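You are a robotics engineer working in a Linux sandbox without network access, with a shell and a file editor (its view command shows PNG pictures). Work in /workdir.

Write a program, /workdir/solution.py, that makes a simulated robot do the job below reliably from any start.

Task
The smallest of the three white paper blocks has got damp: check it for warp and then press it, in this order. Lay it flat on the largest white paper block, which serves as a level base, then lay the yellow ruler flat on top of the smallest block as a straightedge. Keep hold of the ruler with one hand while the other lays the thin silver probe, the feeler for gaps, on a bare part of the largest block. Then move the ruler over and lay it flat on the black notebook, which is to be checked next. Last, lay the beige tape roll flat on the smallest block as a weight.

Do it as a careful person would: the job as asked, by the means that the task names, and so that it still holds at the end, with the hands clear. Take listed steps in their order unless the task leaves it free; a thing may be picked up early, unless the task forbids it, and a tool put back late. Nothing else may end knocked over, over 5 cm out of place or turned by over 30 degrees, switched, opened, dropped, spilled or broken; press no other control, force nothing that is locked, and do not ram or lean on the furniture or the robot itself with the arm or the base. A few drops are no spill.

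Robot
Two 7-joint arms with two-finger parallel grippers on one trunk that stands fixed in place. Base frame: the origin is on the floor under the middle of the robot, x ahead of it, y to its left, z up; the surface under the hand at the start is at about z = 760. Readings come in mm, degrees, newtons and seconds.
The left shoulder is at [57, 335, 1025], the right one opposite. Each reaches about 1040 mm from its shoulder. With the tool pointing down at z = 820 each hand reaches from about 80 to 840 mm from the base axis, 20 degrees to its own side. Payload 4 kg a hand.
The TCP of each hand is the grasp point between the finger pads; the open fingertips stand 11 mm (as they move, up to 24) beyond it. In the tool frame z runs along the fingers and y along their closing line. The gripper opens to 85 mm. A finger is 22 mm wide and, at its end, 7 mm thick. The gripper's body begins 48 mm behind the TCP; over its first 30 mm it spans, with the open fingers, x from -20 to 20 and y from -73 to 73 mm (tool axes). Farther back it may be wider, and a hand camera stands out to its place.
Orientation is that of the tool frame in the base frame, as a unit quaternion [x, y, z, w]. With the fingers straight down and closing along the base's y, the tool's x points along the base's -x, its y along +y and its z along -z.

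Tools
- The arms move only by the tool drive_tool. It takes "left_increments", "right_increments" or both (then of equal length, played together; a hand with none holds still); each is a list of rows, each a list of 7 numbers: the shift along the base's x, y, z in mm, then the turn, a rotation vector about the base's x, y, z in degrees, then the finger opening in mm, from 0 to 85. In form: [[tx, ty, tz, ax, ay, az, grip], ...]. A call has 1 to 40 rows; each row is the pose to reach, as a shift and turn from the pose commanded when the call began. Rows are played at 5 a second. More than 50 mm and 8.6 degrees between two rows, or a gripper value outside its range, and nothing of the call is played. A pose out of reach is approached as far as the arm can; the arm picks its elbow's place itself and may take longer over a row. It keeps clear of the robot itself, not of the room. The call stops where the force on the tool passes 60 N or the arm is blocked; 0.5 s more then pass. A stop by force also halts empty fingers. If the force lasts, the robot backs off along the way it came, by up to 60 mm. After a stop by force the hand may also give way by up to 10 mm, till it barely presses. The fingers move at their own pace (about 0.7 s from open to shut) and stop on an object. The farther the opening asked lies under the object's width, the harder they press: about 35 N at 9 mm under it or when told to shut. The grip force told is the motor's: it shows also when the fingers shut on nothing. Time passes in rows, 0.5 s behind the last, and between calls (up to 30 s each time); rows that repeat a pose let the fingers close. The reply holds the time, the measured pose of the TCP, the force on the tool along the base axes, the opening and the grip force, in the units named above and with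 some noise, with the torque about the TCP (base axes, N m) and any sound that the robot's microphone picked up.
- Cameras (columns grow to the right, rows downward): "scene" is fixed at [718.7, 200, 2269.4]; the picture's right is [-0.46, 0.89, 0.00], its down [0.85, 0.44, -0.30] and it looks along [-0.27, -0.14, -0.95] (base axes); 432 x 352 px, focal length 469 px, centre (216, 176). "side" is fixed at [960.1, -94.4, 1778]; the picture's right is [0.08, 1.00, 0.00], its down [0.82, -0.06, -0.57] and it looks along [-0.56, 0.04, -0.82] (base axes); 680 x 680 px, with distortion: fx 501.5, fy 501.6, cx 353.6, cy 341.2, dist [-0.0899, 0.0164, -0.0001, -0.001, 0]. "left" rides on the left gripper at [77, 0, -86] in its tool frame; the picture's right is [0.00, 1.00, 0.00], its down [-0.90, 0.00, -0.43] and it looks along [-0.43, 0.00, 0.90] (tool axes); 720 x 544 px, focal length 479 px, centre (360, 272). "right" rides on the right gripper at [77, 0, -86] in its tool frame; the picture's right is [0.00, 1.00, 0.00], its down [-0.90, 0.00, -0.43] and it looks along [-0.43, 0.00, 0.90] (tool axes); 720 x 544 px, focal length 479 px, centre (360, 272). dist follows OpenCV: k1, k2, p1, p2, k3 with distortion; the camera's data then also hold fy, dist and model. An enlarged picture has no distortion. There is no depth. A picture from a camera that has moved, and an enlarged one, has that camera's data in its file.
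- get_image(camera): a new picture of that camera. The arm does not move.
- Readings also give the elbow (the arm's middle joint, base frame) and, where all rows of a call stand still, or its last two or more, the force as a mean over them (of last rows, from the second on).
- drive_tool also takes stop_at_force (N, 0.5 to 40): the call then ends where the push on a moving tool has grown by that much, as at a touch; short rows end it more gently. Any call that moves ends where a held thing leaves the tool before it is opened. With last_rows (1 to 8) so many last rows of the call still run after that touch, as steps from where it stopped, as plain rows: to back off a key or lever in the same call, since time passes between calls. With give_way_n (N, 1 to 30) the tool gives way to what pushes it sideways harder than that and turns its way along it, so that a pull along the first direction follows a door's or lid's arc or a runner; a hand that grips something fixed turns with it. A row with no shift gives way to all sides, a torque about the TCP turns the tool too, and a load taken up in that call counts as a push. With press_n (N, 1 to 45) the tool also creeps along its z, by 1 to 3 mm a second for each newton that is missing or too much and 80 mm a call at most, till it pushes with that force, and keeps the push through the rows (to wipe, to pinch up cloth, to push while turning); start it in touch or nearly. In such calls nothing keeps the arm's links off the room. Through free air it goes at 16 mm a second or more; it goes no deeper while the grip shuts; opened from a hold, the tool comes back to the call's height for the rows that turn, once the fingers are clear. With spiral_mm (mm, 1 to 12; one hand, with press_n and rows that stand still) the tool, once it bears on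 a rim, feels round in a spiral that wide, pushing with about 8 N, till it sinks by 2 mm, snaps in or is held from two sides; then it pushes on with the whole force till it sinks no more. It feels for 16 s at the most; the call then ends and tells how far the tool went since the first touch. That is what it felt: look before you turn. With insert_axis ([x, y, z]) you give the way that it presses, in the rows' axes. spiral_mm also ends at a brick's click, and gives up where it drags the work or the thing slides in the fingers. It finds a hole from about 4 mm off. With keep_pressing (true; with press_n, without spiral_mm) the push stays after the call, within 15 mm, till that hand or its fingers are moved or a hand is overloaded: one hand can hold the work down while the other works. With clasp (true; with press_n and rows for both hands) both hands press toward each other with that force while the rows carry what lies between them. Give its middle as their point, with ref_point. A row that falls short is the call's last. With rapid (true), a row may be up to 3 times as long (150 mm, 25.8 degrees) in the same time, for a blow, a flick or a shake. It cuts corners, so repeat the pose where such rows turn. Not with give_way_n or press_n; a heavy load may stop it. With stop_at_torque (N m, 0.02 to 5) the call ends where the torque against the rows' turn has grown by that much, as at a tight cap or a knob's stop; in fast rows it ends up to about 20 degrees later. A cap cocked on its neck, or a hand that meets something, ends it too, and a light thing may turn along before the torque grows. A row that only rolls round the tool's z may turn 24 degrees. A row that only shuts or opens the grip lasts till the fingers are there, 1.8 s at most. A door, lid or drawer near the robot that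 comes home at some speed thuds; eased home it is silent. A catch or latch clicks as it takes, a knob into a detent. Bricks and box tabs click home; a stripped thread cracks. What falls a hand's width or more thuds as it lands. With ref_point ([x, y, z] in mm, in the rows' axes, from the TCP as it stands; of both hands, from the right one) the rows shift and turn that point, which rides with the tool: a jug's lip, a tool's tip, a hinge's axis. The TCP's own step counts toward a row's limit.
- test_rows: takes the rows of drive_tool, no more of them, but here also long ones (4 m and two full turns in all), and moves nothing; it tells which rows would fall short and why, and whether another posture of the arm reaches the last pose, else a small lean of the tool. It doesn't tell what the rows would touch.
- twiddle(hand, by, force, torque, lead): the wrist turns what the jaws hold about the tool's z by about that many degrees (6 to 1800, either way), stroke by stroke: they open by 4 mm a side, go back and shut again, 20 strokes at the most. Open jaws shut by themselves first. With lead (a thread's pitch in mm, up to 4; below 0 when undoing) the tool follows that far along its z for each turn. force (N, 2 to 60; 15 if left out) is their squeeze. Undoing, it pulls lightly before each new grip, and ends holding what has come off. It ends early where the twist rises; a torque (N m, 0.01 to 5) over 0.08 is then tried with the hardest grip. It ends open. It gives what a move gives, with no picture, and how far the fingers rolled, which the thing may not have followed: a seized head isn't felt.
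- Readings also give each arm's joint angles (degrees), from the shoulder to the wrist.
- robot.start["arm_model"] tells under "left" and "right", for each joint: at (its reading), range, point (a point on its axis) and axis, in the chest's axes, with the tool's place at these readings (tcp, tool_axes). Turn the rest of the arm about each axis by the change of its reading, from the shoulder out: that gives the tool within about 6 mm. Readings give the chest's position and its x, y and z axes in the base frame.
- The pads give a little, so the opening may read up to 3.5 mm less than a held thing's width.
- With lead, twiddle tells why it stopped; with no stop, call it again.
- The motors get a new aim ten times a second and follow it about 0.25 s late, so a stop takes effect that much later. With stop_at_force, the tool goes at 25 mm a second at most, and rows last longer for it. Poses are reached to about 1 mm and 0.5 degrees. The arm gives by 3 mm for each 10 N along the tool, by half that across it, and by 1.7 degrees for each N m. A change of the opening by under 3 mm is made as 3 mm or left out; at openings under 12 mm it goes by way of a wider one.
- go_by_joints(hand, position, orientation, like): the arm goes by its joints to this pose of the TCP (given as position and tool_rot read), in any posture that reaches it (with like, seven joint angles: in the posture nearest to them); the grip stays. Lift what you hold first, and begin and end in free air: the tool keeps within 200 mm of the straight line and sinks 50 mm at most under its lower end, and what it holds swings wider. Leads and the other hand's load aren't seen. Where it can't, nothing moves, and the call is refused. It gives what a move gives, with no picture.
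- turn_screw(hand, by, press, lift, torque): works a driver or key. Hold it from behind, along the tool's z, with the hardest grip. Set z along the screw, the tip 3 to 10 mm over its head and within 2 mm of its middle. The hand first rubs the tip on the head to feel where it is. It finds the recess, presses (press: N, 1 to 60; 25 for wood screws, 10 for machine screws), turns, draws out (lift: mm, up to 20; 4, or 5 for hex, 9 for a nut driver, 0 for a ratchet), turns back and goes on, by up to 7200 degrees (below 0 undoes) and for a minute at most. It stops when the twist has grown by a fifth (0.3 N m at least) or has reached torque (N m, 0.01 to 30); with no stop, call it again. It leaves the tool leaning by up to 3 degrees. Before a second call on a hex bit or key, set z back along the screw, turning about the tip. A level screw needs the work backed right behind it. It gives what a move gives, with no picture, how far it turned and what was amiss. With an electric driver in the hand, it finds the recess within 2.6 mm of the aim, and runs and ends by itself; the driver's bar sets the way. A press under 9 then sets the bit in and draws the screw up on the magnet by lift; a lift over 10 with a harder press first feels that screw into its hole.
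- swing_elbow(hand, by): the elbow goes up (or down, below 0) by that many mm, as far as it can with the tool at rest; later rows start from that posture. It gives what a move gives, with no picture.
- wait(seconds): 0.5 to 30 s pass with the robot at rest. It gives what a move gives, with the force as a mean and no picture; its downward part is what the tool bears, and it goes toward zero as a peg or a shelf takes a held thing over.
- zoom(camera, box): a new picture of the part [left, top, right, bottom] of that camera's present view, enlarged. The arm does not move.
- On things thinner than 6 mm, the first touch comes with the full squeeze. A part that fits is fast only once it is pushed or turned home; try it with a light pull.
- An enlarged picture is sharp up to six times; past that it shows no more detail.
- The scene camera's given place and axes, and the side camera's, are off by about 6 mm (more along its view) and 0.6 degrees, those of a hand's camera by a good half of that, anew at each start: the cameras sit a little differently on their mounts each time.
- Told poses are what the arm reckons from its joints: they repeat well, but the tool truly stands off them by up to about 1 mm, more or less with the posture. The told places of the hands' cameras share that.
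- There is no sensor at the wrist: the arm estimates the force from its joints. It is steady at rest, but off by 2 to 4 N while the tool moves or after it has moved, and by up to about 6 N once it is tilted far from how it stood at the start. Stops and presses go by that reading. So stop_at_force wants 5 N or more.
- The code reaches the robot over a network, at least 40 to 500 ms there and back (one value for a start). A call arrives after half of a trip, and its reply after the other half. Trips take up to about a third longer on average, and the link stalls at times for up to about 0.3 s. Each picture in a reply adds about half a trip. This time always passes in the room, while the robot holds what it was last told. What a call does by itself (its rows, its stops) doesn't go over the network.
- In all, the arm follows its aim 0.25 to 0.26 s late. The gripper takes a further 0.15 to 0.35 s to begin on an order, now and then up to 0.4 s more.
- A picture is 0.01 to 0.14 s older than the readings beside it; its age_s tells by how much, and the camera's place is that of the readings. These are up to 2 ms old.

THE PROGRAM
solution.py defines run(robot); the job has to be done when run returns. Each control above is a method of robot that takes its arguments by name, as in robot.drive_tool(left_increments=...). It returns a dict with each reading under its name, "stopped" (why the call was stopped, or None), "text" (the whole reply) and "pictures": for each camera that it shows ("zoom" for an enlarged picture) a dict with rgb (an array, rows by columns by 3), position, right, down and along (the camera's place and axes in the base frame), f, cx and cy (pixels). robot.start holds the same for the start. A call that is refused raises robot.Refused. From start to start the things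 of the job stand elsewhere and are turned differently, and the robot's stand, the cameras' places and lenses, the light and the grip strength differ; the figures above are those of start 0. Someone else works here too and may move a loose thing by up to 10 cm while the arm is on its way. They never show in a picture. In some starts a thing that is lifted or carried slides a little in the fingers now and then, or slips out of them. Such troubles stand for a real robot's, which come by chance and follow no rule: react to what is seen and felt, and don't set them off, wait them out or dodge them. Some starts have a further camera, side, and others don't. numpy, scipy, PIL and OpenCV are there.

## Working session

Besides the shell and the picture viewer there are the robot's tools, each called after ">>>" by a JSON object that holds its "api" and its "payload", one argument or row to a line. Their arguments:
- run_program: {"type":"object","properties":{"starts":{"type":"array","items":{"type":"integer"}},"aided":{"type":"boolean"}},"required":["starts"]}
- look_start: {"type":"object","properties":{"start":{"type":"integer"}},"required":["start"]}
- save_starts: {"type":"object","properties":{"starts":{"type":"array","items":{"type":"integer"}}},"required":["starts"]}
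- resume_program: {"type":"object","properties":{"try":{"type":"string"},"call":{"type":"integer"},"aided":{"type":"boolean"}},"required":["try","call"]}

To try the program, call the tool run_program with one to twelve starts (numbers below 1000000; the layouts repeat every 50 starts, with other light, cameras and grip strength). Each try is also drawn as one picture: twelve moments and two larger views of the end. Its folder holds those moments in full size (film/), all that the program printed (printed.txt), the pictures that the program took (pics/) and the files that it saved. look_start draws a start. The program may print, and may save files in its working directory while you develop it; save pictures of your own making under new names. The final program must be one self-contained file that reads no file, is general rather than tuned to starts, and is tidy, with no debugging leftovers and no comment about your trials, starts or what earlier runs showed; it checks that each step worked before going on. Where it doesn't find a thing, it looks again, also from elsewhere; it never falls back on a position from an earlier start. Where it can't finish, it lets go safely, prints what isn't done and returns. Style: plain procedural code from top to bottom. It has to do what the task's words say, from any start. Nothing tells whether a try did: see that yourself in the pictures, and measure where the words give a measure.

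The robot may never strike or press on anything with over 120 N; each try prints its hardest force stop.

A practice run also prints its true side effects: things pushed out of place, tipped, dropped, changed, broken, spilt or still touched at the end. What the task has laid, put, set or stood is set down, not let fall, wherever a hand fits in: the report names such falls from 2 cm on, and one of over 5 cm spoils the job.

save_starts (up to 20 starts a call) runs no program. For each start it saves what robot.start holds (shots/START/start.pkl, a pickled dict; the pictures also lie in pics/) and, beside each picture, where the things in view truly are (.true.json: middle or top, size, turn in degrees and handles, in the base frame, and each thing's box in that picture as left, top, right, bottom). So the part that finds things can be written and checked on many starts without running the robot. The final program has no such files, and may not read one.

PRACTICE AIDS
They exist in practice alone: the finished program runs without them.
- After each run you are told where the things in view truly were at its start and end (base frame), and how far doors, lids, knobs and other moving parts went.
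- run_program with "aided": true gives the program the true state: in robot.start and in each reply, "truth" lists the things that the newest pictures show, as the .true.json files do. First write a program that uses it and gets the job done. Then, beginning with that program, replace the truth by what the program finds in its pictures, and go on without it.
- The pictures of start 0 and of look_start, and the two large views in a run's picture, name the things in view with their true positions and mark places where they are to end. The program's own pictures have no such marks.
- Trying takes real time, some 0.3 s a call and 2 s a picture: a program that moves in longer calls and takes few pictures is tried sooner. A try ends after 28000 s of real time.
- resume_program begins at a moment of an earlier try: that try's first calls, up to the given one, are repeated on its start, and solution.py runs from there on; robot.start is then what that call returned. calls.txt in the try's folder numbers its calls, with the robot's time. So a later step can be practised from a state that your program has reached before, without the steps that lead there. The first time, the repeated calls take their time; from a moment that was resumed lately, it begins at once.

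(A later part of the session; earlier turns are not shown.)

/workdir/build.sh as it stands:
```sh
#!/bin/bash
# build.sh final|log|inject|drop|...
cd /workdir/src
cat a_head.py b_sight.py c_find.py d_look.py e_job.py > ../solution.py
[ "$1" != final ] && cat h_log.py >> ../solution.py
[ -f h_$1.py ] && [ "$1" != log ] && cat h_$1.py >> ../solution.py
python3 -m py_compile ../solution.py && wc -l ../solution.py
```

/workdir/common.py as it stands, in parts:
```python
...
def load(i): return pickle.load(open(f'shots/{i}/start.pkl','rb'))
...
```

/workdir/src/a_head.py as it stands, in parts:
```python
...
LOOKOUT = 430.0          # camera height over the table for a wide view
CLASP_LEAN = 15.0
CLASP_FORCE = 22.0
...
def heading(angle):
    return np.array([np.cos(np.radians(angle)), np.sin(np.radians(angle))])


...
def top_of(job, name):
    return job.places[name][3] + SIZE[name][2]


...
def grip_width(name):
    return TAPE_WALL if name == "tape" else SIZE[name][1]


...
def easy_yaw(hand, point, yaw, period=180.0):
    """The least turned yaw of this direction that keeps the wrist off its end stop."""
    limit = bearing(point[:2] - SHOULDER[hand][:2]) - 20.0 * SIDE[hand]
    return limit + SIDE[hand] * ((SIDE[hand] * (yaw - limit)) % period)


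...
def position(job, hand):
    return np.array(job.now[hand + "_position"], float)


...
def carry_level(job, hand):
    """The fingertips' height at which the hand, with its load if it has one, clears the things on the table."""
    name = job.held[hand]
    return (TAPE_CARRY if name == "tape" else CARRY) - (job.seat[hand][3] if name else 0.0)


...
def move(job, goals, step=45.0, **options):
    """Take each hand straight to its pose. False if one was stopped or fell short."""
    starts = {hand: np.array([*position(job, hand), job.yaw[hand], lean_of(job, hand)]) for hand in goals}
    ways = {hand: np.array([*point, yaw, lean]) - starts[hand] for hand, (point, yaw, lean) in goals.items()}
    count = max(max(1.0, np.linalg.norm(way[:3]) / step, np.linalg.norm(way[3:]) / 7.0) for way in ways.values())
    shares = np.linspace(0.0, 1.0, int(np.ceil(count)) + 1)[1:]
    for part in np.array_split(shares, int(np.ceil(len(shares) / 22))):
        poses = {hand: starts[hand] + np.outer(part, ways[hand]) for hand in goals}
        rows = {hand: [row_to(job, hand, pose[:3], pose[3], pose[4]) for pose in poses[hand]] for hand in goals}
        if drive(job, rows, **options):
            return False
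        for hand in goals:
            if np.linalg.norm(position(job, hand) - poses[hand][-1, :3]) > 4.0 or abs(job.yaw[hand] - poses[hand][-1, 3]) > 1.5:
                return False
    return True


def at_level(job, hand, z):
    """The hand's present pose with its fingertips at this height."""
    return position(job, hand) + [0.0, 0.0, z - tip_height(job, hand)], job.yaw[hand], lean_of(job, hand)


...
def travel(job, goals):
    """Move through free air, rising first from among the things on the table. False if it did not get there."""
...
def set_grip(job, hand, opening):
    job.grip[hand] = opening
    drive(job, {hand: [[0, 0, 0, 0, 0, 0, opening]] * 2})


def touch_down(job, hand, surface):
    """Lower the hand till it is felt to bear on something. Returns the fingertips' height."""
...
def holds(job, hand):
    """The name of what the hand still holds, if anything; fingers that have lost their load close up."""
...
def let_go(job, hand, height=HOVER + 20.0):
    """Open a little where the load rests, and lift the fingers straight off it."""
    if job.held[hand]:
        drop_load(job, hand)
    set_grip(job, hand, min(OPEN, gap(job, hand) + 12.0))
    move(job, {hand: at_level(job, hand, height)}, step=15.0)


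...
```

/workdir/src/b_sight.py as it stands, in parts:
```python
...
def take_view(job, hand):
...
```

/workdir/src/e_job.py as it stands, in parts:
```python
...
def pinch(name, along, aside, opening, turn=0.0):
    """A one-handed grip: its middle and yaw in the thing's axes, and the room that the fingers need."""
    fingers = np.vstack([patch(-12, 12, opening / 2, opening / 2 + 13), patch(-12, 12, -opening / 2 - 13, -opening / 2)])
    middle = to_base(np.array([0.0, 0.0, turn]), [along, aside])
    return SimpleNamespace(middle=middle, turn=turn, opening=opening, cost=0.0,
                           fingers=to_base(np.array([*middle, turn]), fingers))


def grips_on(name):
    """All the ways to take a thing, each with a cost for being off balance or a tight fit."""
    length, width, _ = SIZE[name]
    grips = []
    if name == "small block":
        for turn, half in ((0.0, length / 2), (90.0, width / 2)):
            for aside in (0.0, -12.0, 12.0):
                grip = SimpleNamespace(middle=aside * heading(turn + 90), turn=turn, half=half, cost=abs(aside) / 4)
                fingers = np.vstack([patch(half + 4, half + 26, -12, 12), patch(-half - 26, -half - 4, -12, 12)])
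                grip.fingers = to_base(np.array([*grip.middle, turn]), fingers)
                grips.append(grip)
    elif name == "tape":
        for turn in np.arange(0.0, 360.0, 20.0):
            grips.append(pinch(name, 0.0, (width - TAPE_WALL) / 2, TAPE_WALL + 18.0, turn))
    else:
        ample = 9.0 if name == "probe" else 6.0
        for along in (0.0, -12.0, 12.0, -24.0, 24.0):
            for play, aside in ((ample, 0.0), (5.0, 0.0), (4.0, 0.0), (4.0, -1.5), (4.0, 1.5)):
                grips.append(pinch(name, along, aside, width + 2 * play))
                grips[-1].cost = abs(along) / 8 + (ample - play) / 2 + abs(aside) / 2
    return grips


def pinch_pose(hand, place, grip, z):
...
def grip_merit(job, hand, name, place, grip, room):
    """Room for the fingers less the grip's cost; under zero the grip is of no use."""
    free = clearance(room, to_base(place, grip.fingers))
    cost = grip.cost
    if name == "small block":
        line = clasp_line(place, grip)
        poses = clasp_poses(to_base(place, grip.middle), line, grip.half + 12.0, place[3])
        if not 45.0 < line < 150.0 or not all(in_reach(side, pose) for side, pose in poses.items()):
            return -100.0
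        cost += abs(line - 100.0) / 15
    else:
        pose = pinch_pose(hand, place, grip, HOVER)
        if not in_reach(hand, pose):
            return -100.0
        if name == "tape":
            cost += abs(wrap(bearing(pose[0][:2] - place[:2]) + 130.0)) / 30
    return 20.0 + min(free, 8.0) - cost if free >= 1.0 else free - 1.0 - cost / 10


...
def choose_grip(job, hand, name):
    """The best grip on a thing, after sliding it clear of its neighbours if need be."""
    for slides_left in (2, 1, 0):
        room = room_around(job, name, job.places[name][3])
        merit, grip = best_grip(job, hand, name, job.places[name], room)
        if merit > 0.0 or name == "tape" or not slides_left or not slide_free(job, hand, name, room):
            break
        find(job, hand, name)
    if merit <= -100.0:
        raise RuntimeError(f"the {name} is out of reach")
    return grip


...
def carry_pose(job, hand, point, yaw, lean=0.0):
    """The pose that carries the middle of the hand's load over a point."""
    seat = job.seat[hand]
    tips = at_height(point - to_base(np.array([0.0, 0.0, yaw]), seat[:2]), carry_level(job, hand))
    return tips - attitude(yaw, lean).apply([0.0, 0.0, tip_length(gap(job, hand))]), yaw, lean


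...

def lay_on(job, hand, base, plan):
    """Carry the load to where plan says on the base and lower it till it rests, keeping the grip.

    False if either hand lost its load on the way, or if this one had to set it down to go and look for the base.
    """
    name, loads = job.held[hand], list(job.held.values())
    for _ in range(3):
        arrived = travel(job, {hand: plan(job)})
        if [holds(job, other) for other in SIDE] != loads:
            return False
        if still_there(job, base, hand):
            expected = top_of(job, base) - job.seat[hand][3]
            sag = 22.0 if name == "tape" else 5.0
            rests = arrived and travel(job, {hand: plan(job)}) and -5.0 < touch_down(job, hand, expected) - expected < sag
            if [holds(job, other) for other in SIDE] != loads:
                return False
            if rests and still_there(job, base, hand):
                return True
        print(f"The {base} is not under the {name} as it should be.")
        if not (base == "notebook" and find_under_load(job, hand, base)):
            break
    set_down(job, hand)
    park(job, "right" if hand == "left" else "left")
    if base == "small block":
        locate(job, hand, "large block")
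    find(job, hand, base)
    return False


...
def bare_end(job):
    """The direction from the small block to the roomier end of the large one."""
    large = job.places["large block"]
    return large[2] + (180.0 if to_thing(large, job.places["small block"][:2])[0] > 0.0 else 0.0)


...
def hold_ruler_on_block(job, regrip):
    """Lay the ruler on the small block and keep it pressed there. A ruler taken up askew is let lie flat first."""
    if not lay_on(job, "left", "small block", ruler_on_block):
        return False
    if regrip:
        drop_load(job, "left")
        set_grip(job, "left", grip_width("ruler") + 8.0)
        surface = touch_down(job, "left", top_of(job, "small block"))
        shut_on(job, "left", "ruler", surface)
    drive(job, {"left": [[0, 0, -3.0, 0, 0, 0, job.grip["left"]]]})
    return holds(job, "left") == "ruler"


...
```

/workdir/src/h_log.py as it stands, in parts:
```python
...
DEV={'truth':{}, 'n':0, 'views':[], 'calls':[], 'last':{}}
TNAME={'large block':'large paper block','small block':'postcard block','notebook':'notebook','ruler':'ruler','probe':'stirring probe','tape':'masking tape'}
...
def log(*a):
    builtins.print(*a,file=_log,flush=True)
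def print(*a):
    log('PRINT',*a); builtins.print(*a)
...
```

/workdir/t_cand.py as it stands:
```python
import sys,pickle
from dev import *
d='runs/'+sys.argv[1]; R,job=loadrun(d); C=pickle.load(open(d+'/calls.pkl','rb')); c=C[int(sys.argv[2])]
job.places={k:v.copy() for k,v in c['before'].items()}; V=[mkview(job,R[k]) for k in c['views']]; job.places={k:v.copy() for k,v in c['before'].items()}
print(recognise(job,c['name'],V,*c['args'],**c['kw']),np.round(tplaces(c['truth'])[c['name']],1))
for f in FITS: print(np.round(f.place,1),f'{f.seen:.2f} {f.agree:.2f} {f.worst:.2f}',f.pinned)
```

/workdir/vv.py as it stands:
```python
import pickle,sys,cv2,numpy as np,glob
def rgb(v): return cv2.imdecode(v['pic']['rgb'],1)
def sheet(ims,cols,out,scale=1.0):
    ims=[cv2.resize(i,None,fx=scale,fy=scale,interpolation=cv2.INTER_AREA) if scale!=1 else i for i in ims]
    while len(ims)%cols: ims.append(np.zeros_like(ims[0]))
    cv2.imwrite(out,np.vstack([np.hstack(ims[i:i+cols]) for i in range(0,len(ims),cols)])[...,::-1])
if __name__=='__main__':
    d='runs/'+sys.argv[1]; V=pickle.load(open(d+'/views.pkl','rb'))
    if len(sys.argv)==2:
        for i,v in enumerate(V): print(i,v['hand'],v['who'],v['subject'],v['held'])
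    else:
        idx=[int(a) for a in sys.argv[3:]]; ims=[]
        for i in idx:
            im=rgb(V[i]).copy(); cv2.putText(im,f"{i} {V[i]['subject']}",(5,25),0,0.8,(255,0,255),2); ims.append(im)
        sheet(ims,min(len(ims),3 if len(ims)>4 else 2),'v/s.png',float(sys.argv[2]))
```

View /workdir/v/s.png

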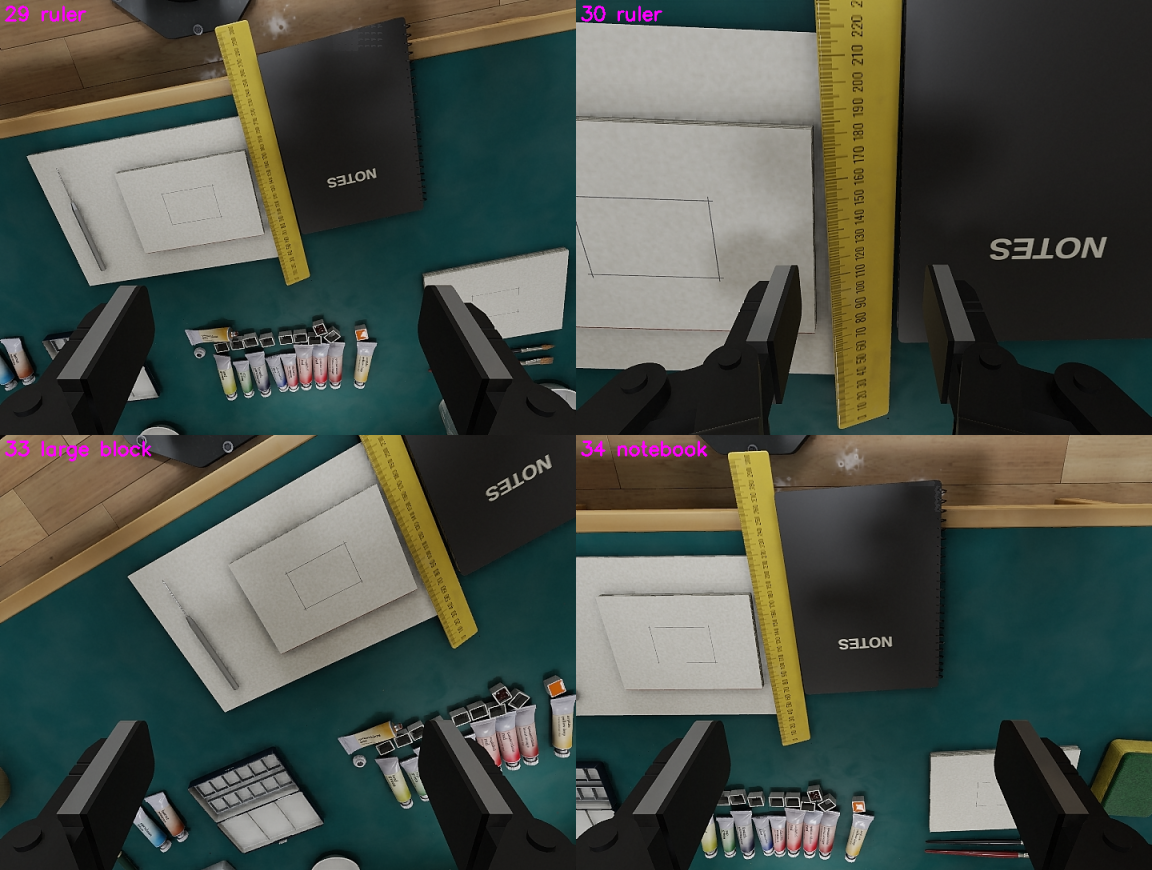

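```bash
cd /workdir && cat src/h_drop.py && python3 - <<'E'
p='src/e_job.py'; s=open(p).read()
def rep(a,b):
    global s
    assert s.count(a)==1,a
    s=s.replace(a,b)
rep('''        ample = 9.0 if name == "probe" else 6.0
        for along in (0.0, -12.0, 12.0, -24.0, 24.0):
            for play, aside in ((ample, 0.0), (5.0, 0.0), (4.0, 0.0), (4.0, -1.5), (4.0, 1.5)):
                grips.append(pinch(name, along, aside, width + 2 * play))
                grips[-1].cost = abs(along) / 8 + (ample - play) / 2 + abs(aside) / 2
''','''        ample = 9.0 if name == "probe" else 6.0
        ends = np.arange(60.0, length / 2 - 12.0, 20.0)
        for along in (0.0, -12.0, 12.0, -24.0, 24.0, *ends, *-ends):
            off_balance = abs(along) / 8 if abs(along) < END_GRIP else 27.0 + abs(along) / 40
            for play, aside in ((ample, 0.0), (5.0, 0.0), (4.0, 0.0), (4.0, -1.5), (4.0, 1.5)):
                grips.append(pinch(name, along, aside, width + 2 * play))
                grips[-1].cost = off_balance + (ample - play) / 2 + abs(aside) / 2
''')
rep('under zero the grip is of no use."""','under zero the grip is a last resort."""')
s=s.replace('return -100.0','return -np.inf')
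rep('if merit <= -100.0:','if merit == -np.inf:')
rep('    return 20.0 + min(free, 8.0) - cost if free >= 1.0 else free - 1.0 - cost / 10','    return 20.0 + min(free, 8.0) - cost if free >= 1.0 else 3.0 * (free - 1.0) - cost / 2')
rep('''def lay_on(job, hand, base, plan):''','''def held_by_end(job, hand):
    return abs(job.seat[hand][0]) > END_GRIP


def lower_on(job, hand, base):
    """Lower the load till it rests on the base. A ruler held by its end would tip unfelt, so that goes by height."""
    expected = top_of(job, base) - job.seat[hand][3]
    if held_by_end(job, hand):
        return move(job, {hand: at_level(job, hand, expected)}, step=3.0, stop_at_force=15.0)
    sag = 22.0 if job.held[hand] == "tape" else 5.0
    return -5.0 < touch_down(job, hand, expected) - expected < sag


def lay_on(job, hand, base, plan):''')
rep('''            expected = top_of(job, base) - job.seat[hand][3]
            sag = 22.0 if name == "tape" else 5.0
            rests = arrived and travel(job, {hand: plan(job)}) and -5.0 < touch_down(job, hand, expected) - expected < sag
''','''            rests = arrived and travel(job, {hand: plan(job)}) and lower_on(job, hand, base)
''')
rep('''        return False
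    if regrip:
''','''        return False
    if held_by_end(job, "left"):
        let_go(job, "left")
        return False
    if regrip:
''')
rep('''    """Lay the ruler on the small block and keep it pressed there. A ruler taken up askew is let lie flat first."""''',
'''    """Lay the ruler on the small block and keep it pressed there.

    A ruler that may sit askew in the fingers is let lie flat first, and one held by its end is left to be taken anew.
    """''')
open(p,'w').write(s)
p='src/a_head.py'; s=open(p).read()
rep('CLASP_LEAN = 15.0','END_GRIP = 45.0          # a grip farther than this from the middle is no longer over the base\nCLASP_LEAN = 15.0')
open(p,'w').write(s)
E
./build.sh log; grep -n "84\b\|8[5-9]\b" runs/020_start120/calls.txt | head; sed -n 85,92p runs/020_start120/calls.txt | cut -c1-150
```

```text
# ---- test: lose the ruler at random points of its usual ways and pick it up again
def check_for_warp(job):
    rng=np.random.default_rng(int(abs(DEV['t0']['ruler']['centre'][1])*7+job.now['time']*10))
    park(job,'right'); pick_up(job,'left','ruler'); home=carry_pose(job,'left',job.places['ruler'][:2],job.yaw['left'])
    for k in range(8):
        a=ruler_on_block(job); b=ruler_on_notebook(job) if k%2 else home; s=rng.uniform(0.08,0.8)
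        travel(job,{'left':(a[0]*(1-s)+b[0]*s,a[1]*(1-s)+b[1]*s,0.0)})
        if holds(job,'left'):
            set_grip(job,'left',42.0); set_grip(job,'left',22.0); holds(job,'left')
        take_view(job,'left'); t=DEV['truth']['ruler']; t0=job.now['time']; n0=DEV['n']
        before={n:np.array(x['centre']) for n,x in DEV['truth'].items()}
        try: pick_up(job,'left','ruler')
        finally:
            log('PRINT DROP',k,t['centre'],t['yaw'],'tilt',t['tilt'],f"took {job.now['time']-t0:.0f}s",'seat',np.round(job.seat['left'],1),'err',np.round((job.places['ruler']-tplace('ruler',DEV['truth']['ruler']))[:2]),
                {n:np.round(np.array(x['centre'])-before[n]).tolist() for n,x in DEV['truth'].items() if n!='ruler' and n in before and np.linalg.norm(np.array(x['centre'])-before[n])>2})
    raise RuntimeError('end of test')
1433 ../solution.py
43:43 86.0 s drive_tool
44:44 86.1 s get_image
45:45 89.5 s drive_tool
84:84 150.4 s drive_tool
85:85 151.8 s drive_tool
86:86 153.1 s drive_tool
87:87 154.6 s drive_tool
88:88 156.7 s drive_tool
89:89 156.9 s get_image
109:109 184.1 s get_image
85 151.8 s drive_tool
86 153.1 s drive_tool
87 154.6 s drive_tool
88 156.7 s drive_tool
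89 156.9 s get_image
90 159.9 s drive_tool
91 160.0 s get_image
92 161.3 s drive_tool
```

```bash
cd /workdir && cat > src/h_slip.py <<'E'

# ---- test: whole job, with loads lost on purpose at random points of their ways
_travel=travel; _left={'ruler':2,'probe':2,'tape':2,'ruler2':3}; _rng=[]
def travel(job,goals):
    if not _rng: _rng.append(np.random.default_rng(int(abs(DEV['t0']['ruler']['centre'][1])*7+job.now['time']*1000)+SEED))
    rng=_rng[0]; hand=list(goals)[0]; name=job.held[hand]
    key='ruler2' if name=='ruler' and 'move_onto' in [f.name for f in traceback.extract_stack()] else name
    if len(goals)==1 and _left.get(key,0)>0 and np.linalg.norm(goals[hand][0][:2]-position(job,hand)[:2])>60 and rng.random()<0.75:
        _left[key]-=1; s=rng.uniform(0.1,0.9); p,y,l=goals[hand]
        a=at_level(job,hand,carry_level(job,hand))
        if _travel(job,{hand:(a[0]*(1-s)+p*s,a[1]*(1-s)+y*s,a[2]*(1-s)+l*s)}):
            g=job.grip[hand]; set_grip(job,hand,grip_width(name)+10.0); set_grip(job,hand,g); holds(job,hand)
            take_view(job,hand); t=DEV['truth'][TNAME[name]]; log('PRINT DROP',key,round(s,2),t['centre'],t['yaw'],'tilt',t['tilt'])
        return False
    return _travel(job,goals)
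SEED=0
E
cat > src/h_trough.py <<'E'

# ---- test: the ruler is lost beside the small block, parallel to the large block's end
_lay=lay_on; _n={'small block':1,'notebook':2}
def lay_on(job,hand,base,plan):
    if job.held[hand]=='ruler' and _n[base]>0 and not held_by_end(job,hand):
        _n[base]-=1; way=bare_end(job)+180; p=job.places['large block'][:2]+(134.0+3*_n[base])*heading(way)
        if travel(job,{hand:carry_pose(job,hand,p,easy_yaw(hand,p,way+91.0))}):
            set_grip(job,hand,42.0); set_grip(job,hand,22.0); holds(job,hand)
            take_view(job,hand); t=DEV['truth']['ruler']; log('PRINT DROP',t['centre'],t['yaw'],'tilt',t['tilt'])
        return False
    return _lay(job,hand,base,plan)
E
./build.sh trough
```

```text
1444 ../solution.py
```

>>> {"api": "run_program", "payload": {
  "starts": [120,70,108],
  "aided": true
}}

```text
start 120: the program ran to its end; ended at 354 s after 214 calls; force stops 0; side effects: none; picture: runs/021_start120/film.png
truly, at the start (base frame, mm): postcard block middle [364.0, -185.0, 765.0], turned -73.0 degrees; large paper block middle [430.0, 50.0, 765.0], turned -90.0 degrees; ruler middle [510.0, 350.0, 761.0], turned -90.0 degrees; stirring probe middle [344.0, -384.0, 764.0], turned 92.0 degrees; notebook middle [384.0, 281.0, 766.0], turned -87.0 degrees; masking tape middle [456.0, -439.0, 772.0], turned -128.0 degrees; quinacridone gold tube middle [634.0, 56.0, 766.0], turned 3.0 degrees; ultramarine blue half pan middle [657.0, 132.0, 765.0], turned -84.0 degrees; alizarin crimson half pan middle [658.0, 159.0, 765.0], turned -91.0 degrees; french ultramarine half pan middle [653.0, 108.0, 765.0], turned -84.0 degrees; naphthol red half pan middle [658.0, 180.0, 765.0],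 turned -92.0 degrees; quinacridone gold half pan middle [648.0, 210.0, 765.0], turned 12.0 degrees; sap green half pan middle [655.0, 88.0, 765.0], turned -92.0 degrees; quinacridone red half pan middle [667.0, 199.0, 765.0], turned -98.0 degrees; leaf green half pan middle [655.0, 65.0, 765.0], turned -88.0 degrees; quinacridone burnt orange half pan middle [664.0, 225.0, 765.0], turned -56.0 degrees
truly, at the end (base frame, mm): postcard block middle [426.0, 86.0, 775.0], turned -90.0 degrees; large paper block middle [430.0, 50.0, 765.0], turned -90.0 degrees; ruler middle [382.0, 278.0, 774.0], turned -177.0 degrees; stirring probe middle [425.0, -52.0, 773.0], turned -179.0 degrees; notebook middle [384.0, 281.0, 766.0], turned -87.0 degrees; masking tape middle [426.0, 83.0, 792.0], turned -132.0 degrees; watercolor block middle [645.0, 450.0, 765.0], turned -87.0 degrees; sponge middle [615.0, 605.0, 776.0]; fine marker middle [634.0, -347.0, 765.0], turned -96.0 degrees; pencil middle [660.0, -420.0, 764.0], turned 6.0 degrees; cerulean blue tube middle [634.0, -275.0, 768.0], turned -87.0 degrees; marker cap middle [684.0, -352.0, 765.0], turned -96.0 degrees; burnt sienna tube middle [628.0, -238.0, 768.0], turned -94.0 degrees; cerulean blue tube cap middle [671.0, -273.0, 770.0], turned -87.0 degrees; arylide yellow deep half pan middle [667.0, 266.0, 765.0], turned 4.0 degrees; round brush middle [743.0, 451.0, 764.0], turned 91.0 degrees
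truly, parts that move: palette tin lid turns from 0 (shut) to 182 (open) degrees: 182 at the start, 182 to 182 on the way, 182 at the end
The ruler is not in the left hand.
The ruler is not in the left hand.
The ruler is not in the left hand.
The ruler is not in the left hand.
Done.

start 70: the program ran to its end; ended at 429 s after 241 calls; force stops 0; side effects: none; picture: runs/021_start70/film.png
truly, at the start (base frame, mm): postcard block middle [364.0, -185.0, 765.0], turned -73.0 degrees; large paper block middle [430.0, 50.0, 765.0], turned -90.0 degrees; ruler middle [510.0, 350.0, 761.0], turned -90.0 degrees; stirring probe middle [344.0, -384.0, 764.0], turned 93.0 degrees; notebook middle [384.0, 281.0, 766.0], turned -87.0 degrees; masking tape middle [456.0, -439.0, 772.0], turned -128.0 degrees; burnt sienna tube middle [628.0, -238.0, 768.0], turned -94.0 degrees; cerulean blue tube middle [634.0, -275.0, 768.0], turned -87.0 degrees; fine marker middle [634.0, -347.0, 765.0], turned -96.0 degrees; burnt sienna tube cap middle [665.0, -240.0, 770.0], turned -94.0 degrees; cerulean blue tube cap middle [671.0, -273.0, 770.0], turned -87.0 degrees; palette tin middle [630.0, -120.0, 767.0], turned -90.0 degrees; marker cap middle [684.0, -351.0, 765.0], turned -96.0 degrees; pencil middle [660.0, -420.0, 764.0], turned 6.0 degrees; palette tin lid middle [703.0, -120.0, 766.0], turned to 182.0 degrees (shut 0.0, open 182.0); blank half pan middle [770.0, -248.0, 766.0], turned -60.0 degrees
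truly, at the end (base frame, mm): postcard block middle [397.0, 11.0, 775.0], turned -90.0 degrees; large paper block middle [400.0, -29.0, 765.0], turned -90.0 degrees; ruler middle [386.0, 277.0, 774.0], turned -176.0 degrees; stirring probe middle [399.0, -128.0, 773.0], turned 180.0 degrees; notebook middle [384.0, 281.0, 766.0], turned -87.0 degrees; masking tape middle [397.0, 7.0, 792.0], turned -128.0 degrees; watercolor block middle [647.0, 450.0, 765.0], turned -87.0 degrees; fine marker middle [634.0, -347.0, 765.0], turned -96.0 degrees; sponge middle [615.0, 605.0, 776.0]; pencil middle [660.0, -420.0, 764.0], turned 6.0 degrees; cerulean blue tube middle [634.0, -275.0, 768.0], turned -87.0 degrees; marker cap middle [684.0, -351.0, 765.0], turned -96.0 degrees; burnt sienna tube middle [628.0, -238.0, 768.0], turned -94.0 degrees; cerulean blue tube cap middle [671.0, -273.0, 770.0], turned -87.0 degrees; arylide yellow deep half pan middle [667.0, 267.0, 765.0], turned 4.0 degrees; round brush middle [743.0, 451.0, 764.0], turned 91.0 degrees
truly, parts that move: palette tin lid turns from 0 (shut) to 182 (open) degrees: 182 at the start, 182 to 182 on the way, 182 at the end; scale tare button slides from 0 (shut) to 2 (open) mm: -0 at the start, -0 to -0 on the way, -0 at the end
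The ruler is not in the left hand.
The probe is not in the right hand.
The ruler is not in the left hand.
The ruler is not in the left hand.
The ruler is not in the left hand.
Done.

start 108: the program ran to its end; ended at 336 s after 188 calls; force stops 0; side effects: none; picture: runs/021_start108/film.png
truly, at the start (base frame, mm): postcard block middle [542.0, -320.0, 765.0], turned -81.0 degrees; large paper block middle [500.0, -77.0, 765.0], turned 80.0 degrees; ruler middle [610.0, 300.0, 761.0], turned -90.0 degrees; stirring probe middle [581.0, -427.0, 764.0], turned -180.0 degrees; notebook middle [482.0, 294.0, 766.0], turned -176.0 degrees; masking tape middle [509.0, -547.0, 772.0], turned 176.0 degrees; quinacridone gold tube middle [734.0, 6.0, 766.0], turned 3.0 degrees; french ultramarine half pan middle [753.0, 58.0, 765.0], turned -84.0 degrees; ultramarine blue half pan middle [757.0, 82.0, 765.0], turned -84.0 degrees; quinacridone gold half pan middle [748.0, 160.0, 765.0], turned 12.0 degrees; alizarin crimson half pan middle [758.0, 109.0, 765.0], turned -91.0 degrees; naphthol red half pan middle [758.0, 130.0, 765.0], turned -92.0 degrees; sap green half pan middle [755.0, 38.0, 765.0], turned -92.0 degrees; leaf green half pan middle [755.0, 15.0, 765.0], turned -88.0 degrees; quinacridone red half pan middle [767.0, 149.0, 765.0], turned -98.0 degrees; quinacridone burnt orange half pan middle [764.0, 175.0, 765.0], turned -56.0 degrees
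truly, at the end (base frame, mm): postcard block middle [504.0, -43.0, 775.0], turned -101.0 degrees; large paper block middle [500.0, -77.0, 765.0], turned 80.0 degrees; ruler middle [479.0, 294.0, 774.0], turned -86.0 degrees; stirring probe middle [478.0, -174.0, 773.0], turned 170.0 degrees; notebook middle [482.0, 294.0, 766.0], turned -176.0 degrees; masking tape middle [504.0, -44.0, 792.0], turned 174.0 degrees; sponge middle [715.0, 555.0, 776.0]; fine marker middle [734.0, -397.0, 765.0], turned -96.0 degrees; watercolor block middle [745.0, 400.0, 765.0], turned -87.0 degrees; pencil middle [760.0, -470.0, 764.0], turned 6.0 degrees; cerulean blue tube middle [734.0, -325.0, 768.0], turned -87.0 degrees; burnt sienna tube middle [728.0, -288.0, 768.0], turned -94.0 degrees; marker cap middle [784.0, -402.0, 765.0], turned -96.0 degrees
truly, parts that move: palette tin lid turns from 0 (shut) to 182 (open) degrees: 182 at the start, 182 to 182 on the way, 182 at the end; scale tare button slides from 0 (shut) to 2 (open) mm: -0 at the start, -0 to -0 on the way, -0 at the end
The ruler is not in the left hand.
The ruler is not in the left hand.
The ruler is not in the left hand.
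The ruler is not in the left hand.
The ruler is not in the left hand.
Done.
```

```bash
cd /workdir && for d in runs/021_*; do echo == $d; grep "DROP\|grip ruler\|slide_free [lT]\|> slide\|met some" $d/log.txt | cut -c1-120; done; n=$(grep -n "DROP" runs/021_start120/log.txt | head -1 | cut -d: -f1); sed -n "$((n)),$((n+50))p" runs/021_start120/log.txt | grep -v "^    view\|confirm" | cut -c1-150
```

```text
== runs/021_start108
   grip ruler mid [0. 0.] turn 0.0 open 46.0 free 12.0
   grip ruler mid [24.  -1.5] turn 0.0 open 42.0 free 8.0
slide_free left ruler
  -> slide_free True
slide_free left ruler
  -> slide_free True
   grip ruler mid [0. 0.] turn 0.0 open 46.0 free 8.4
PRINT DROP [526.0, 62.0, 767.0] 170.0 tilt 21
slide_free left ruler
  -> slide_free True
slide_free left ruler
  -> slide_free True
   grip ruler mid [120.   0.] turn 0.0 open 46.0 free 17.8
   grip ruler mid [0. 0.] turn 0.0 open 46.0 free 31.0
   grip ruler mid [0. 0.] turn 0.0 open 46.0 free 27.0
== runs/021_start120
slide_free left ruler
  -> slide_free True
   grip ruler mid [-0.  -1.5] turn 0.0 open 42.0 free 8.0
PRINT DROP [430.0, 184.0, 770.0] -179.0 tilt 28
slide_free left ruler
  -> slide_free False
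   grip ruler mid [-120.    0.] turn 0.0 open 46.0 free 12.2
slide_free left ruler
  -> slide_free False
   grip ruler mid [120.   0.] turn 0.0 open 46.0 free 16.0
slide_free left ruler
  -> slide_free False
   grip ruler mid [120.   0.] turn 0.0 open 46.0 free 17.0
   grip ruler mid [0. 0.] turn 0.0 open 46.0 free 188.0
PRINT DROP [430.0, 186.0, 773.0] -179.0 tilt 4
slide_free left ruler
  -> slide_free True
slide_free left ruler
  -> slide_free True
   grip ruler mid [24.  0.] turn 0.0 open 46.0 free 8.0
PRINT DROP [429.0, 179.0, 771.0] 179.0 tilt 0
slide_free left ruler
  -> slide_free False
   grip ruler mid [120.   0.] turn 0.0 open 46.0 free 19.0
== runs/021_start70
slide_free left ruler
  -> slide_free True
   grip ruler mid [0. 0.] turn 0.0 open 46.0 free 10.0
slide_free left ruler
  -> slide_free True
   grip ruler mid [24.  -1.5] turn 0.0 open 42.0 free 8.0
slide_free left ruler
  -> slide_free True
   grip ruler mid [12.  0.] turn 0.0 open 42.0 free 8.0
PRINT DROP [402.0, 116.0, 767.0] 179.0 tilt 19
slide_free left ruler
  -> slide_free True
slide_free left ruler
  -> slide_free True
   grip ruler mid [0.  1.5] turn 0.0 open 42.0 free 4.0
PRINT DROP [399.0, 112.0, 767.0] 180.0 tilt 20
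slide_free left ruler
  -> slide_free True
slide_free left ruler
  -> slide_free True
   grip ruler mid [0.  1.5] turn 0.0 open 42.0 free 4.0
PRINT DROP [430.0, 184.0, 770.0] -179.0 tilt 28
    62 t118.7 park |r [379.5, -518.1, 819.8] y-87 F[-2.3, 0.8, 1.1] g6.0 j93 
pick_up left ruler
find left ruler
    63 t120.7 find |l [379.8, 193.3, 1104.6] y-12 F[1.2, 0.7, 0.9] g84.9 j143 
   recognise ruler True [372.9, 182.5, 1.0, 766.0] ERR [-57.1, -1.5, 0.0, -2.6] cpu 1.1 seen 0.80 agree 0.94 worst 0.00 pin 0 at [373.0, 182.0, 1.0, 7
slide_free left ruler
  -> slide_free False
   grip ruler mid [-120.    0.] turn 0.0 open 46.0 free 12.2
try_pinch left ruler
    65 t124.4 try_pinch |l [253.3, 180.8, 845.9] y1 F[0.0, -0.4, 0.2] g46.0 j98 
    67 t125.8 try_pinch |l [252.3, 180.0, 816.7] y1 F[-0.1, -0.6, -0.7] g46.0 j90 
    68 t129.3 touch_down |l [253.0, 179.5, 775.6] y1 F[-0.4, 1.2, 0.8] g46.0 j73 
  -> try_pinch False
    70 t131.3 pick_up |l [253.0, 180.0, 846.4] y1 F[-0.3, 0.0, 0.1] g46.0 j98 
find left ruler
    71 t133.3 find |l [322.5, 195.5, 1103.6] y-16 F[-0.6, 0.1, -0.2] g84.9 j143 
   recognise ruler True [428.8, 183.0, 1.0, 766.0] ERR [-1.2, -1.0, 0.0, -2.6] cpu 1.1 seen 1.00 agree 0.97 worst 0.37 pin 1 at [429.0, 183.0, 1.0, 76
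slide_free left ruler
  -> slide_free False
   grip ruler mid [120.   0.] turn 0.0 open 46.0 free 16.0
try_pinch left ruler
    73 t137.2 try_pinch |l [548.9, 184.3, 846.8] y1 F[0.6, 0.3, 3.3] g46.0 j127 
    75 t138.9 try_pinch |l [554.9, 184.9, 817.7] y1 F[0.6, -0.1, 1.1] g46.0 j126 
    76 t142.6 touch_down |l [554.7, 184.6, 781.4] y1 F[1.4, 0.5, 2.5] g46.0 j124 stopped in row 15 (left hand): touch
    78 t143.9 shut_on |l [555.0, 184.9, 781.4] y1 F[1.0, -0.6, 4.5] g46.0 j124 
    79 t145.5 set_grip |l [555.7, 185.2, 783.3] y1 F[0.7, 0.9, 8.3] g30.4 j124 
        >> ruler [430.0, 184.0, 770.0] -179.0 tilt 32
    80 t146.8 try_pinch |l [554.8, 185.4, 806.6] y0 F[0.7, 1.0, -0.4] g19.1 j126 stopped in row 4 (left hand): the held thing left the tool
        >> ruler [428.0, 188.0, 769.0] -177.0 tilt 18
PRINT The ruler is not in the left hand.
  -> try_pinch False
    81 t148.1 pick_up |l [554.9, 185.8, 849.3] y1 F[0.8, 0.1, -0.2] g42.3 j128 
locate left large block
    82 t150.2 locate |l [398.4, 65.9, 1054.0] y-28 F[0.2, -0.7, 0.1] g85.1 j140 
locate left notebook
    84 t152.2 locate |l [346.7, 278.0, 1054.1] y0 F[1.1, 0.3, 0.3] g85.1 j137 
```

```bash
cd /workdir && export OMP_NUM_THREADS=1; python3 - <<'E'
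import pickle
C=pickle.load(open('runs/021_start120/calls.pkl','rb'))
print([(i,c['views']) for i,c in enumerate(C) if c['fn']=='recognise' and c['name']=='ruler'])
E
grep -h "recognise ruler\|confirm ruler" runs/0{17,18,19,20,21}*/log.txt | python3 -c "
import sys,re
n=0
for l in sys.stdin:
    m=re.search(r'(\w+) ruler True.*ERR \[(.*?)\]',l)
    if m:
        n+=1; e=[abs(float(x)) for x in m.group(2).split(',')]
        if max(e[:2])>9: print(l.strip()[:170])
print(n)"
```

```text
[(3, [0, 1, 2, 3, 4, 5, 6, 7]), (14, [18]), (17, [22]), (20, [25]), (26, [31]), (38, [44]), (40, [46]), (42, [48]), (45, [52])]
recognise ruler True [504.6, 178.8, 26.1, 773.4] ERR [-10.4, -2.2, 1.1, -1.2] cpu 0.7 seen 1.00 agree 0.89 worst 0.00 pin 1 at [505.0, 179.0, 26.0, 773.0]
confirm ruler True [505.3, 177.2, 25.3, 773.4] ERR [-9.7, -3.8, 0.3, -1.2] cpu 0.0 seen 0.56 agree 0.90 worst 0.00 pin 0 at [505.0, 177.0, 25.0, 773.0]
recognise ruler True [541.3, 169.8, 29.8, 775.5] ERR [-9.7, -3.2, 0.8, -0.1] cpu 0.7 seen 1.00 agree 0.92 worst 0.00 pin 1 at [541.0, 170.0, 30.0, 775.0]
recognise ruler True [372.9, 182.5, 1.0, 766.0] ERR [-57.1, -1.5, 0.0, -2.6] cpu 1.1 seen 0.80 agree 0.94 worst 0.00 pin 0 at [373.0, 182.0, 1.0, 766.0]
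confirm ruler True [372.9, 181.4, 0.9, 767.5] ERR [-57.1, -2.6, -0.1, -1.1] cpu 0.1 seen 0.57 agree 0.64 worst 0.00 pin 0 at [373.0, 181.0, 1.0, 768.0]
493
```

```bash
cd /workdir && export OMP_NUM_THREADS=1; sed -i 's/^job.places={k:v.copy() for k,v in c\[.before.\].items()}; V=/job.leniency[c["name"]]=2; &/' t_cand.py; timeout 100 python3 t_cand.py 021_start120 14; timeout 100 python3 vv.py 021_start120 0.8 18 22
```

```text
True [533.  350.  -90.  759.6]
[533.2 350.4  90.4 760. ] 1.00 1.00 0.98 True
[531.9 331.6  90.4 765. ] 1.00 0.87 0.00 False
[533.1 371.6  90.4 760. ] 1.00 0.87 0.00 False
[532.  311.6  90.4 765. ] 1.00 0.81 0.00 False
[532.9 391.6  90.4 760. ] 1.00 0.81 0.00 False
[532.2 291.6  90.4 765. ] 1.00 0.75 0.00 False
[532.8 411.6  90.4 760. ] 1.00 0.75 0.00 False
[532.3 271.6  90.4 765. ] 1.00 0.69 0.00 False
```

View /workdir/v/s.png

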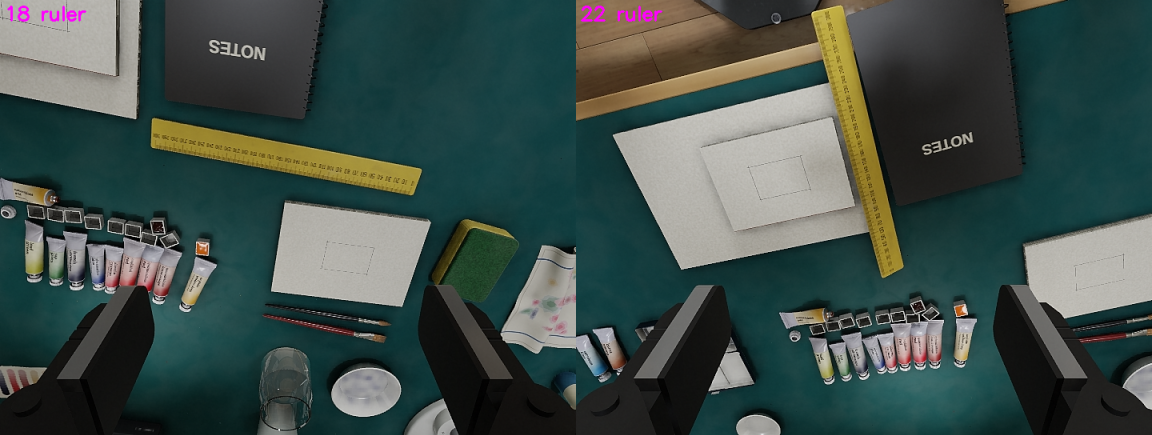

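```bash
cd /workdir && ls && cat build.sh && wc -l src/*.py && ls runs 2>/dev/null | tail -30
```

```text
__pycache__
base.py
build.sh
buildx.sh
common.py
dev.py
dist.py
old
pics
q.py
runs
shots
slide.py
solution.py
src
start0
summ.py
t_bundle.py
t_cal.py
t_cal2.py
t_cal3.py
t_cal4.py
t_cal5.py
t_cand.py
t_conf.py
t_dbg.py
t_one.py
t_pick.py
t_pp.py
t_pp2.py
t_probe.py
t_probe2.py
t_probe3.py
t_side.py
t_survey.py
t_tmp.py
v
vv.py
#!/bin/bash
# build.sh final|log|inject|drop|...
cd /workdir/src
cat a_head.py b_sight.py c_find.py d_look.py e_job.py > ../solution.py
[ "$1" != final ] && cat h_log.py >> ../solution.py
[ -f h_$1.py ] && [ "$1" != log ] && cat h_$1.py >> ../solution.py
python3 -m py_compile ../solution.py && wc -l ../solution.py
  318 src/a_head.py
  153 src/b_sight.py
  280 src/c_find.py
   81 src/d_look.py
  523 src/e_job.py
   17 src/h_drop.py
   12 src/h_inject.py
   78 src/h_log.py
   16 src/h_slip.py
   11 src/h_trough.py
   16 src/h_truth.py
   33 src/x_exp.py
 1538 total
018_start66
018_start68
018_start75
018_start76
018_start77
018_start78
018_start79
019_start101
019_start102
019_start103
019_start104
019_start105
019_start106
019_start107
019_start108
019_start109
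019_start110
020_start111
020_start112
020_start113
020_start114
020_start115
020_start116
020_start117
020_start118
020_start119
020_start120
021_start108
021_start120
021_start70
```

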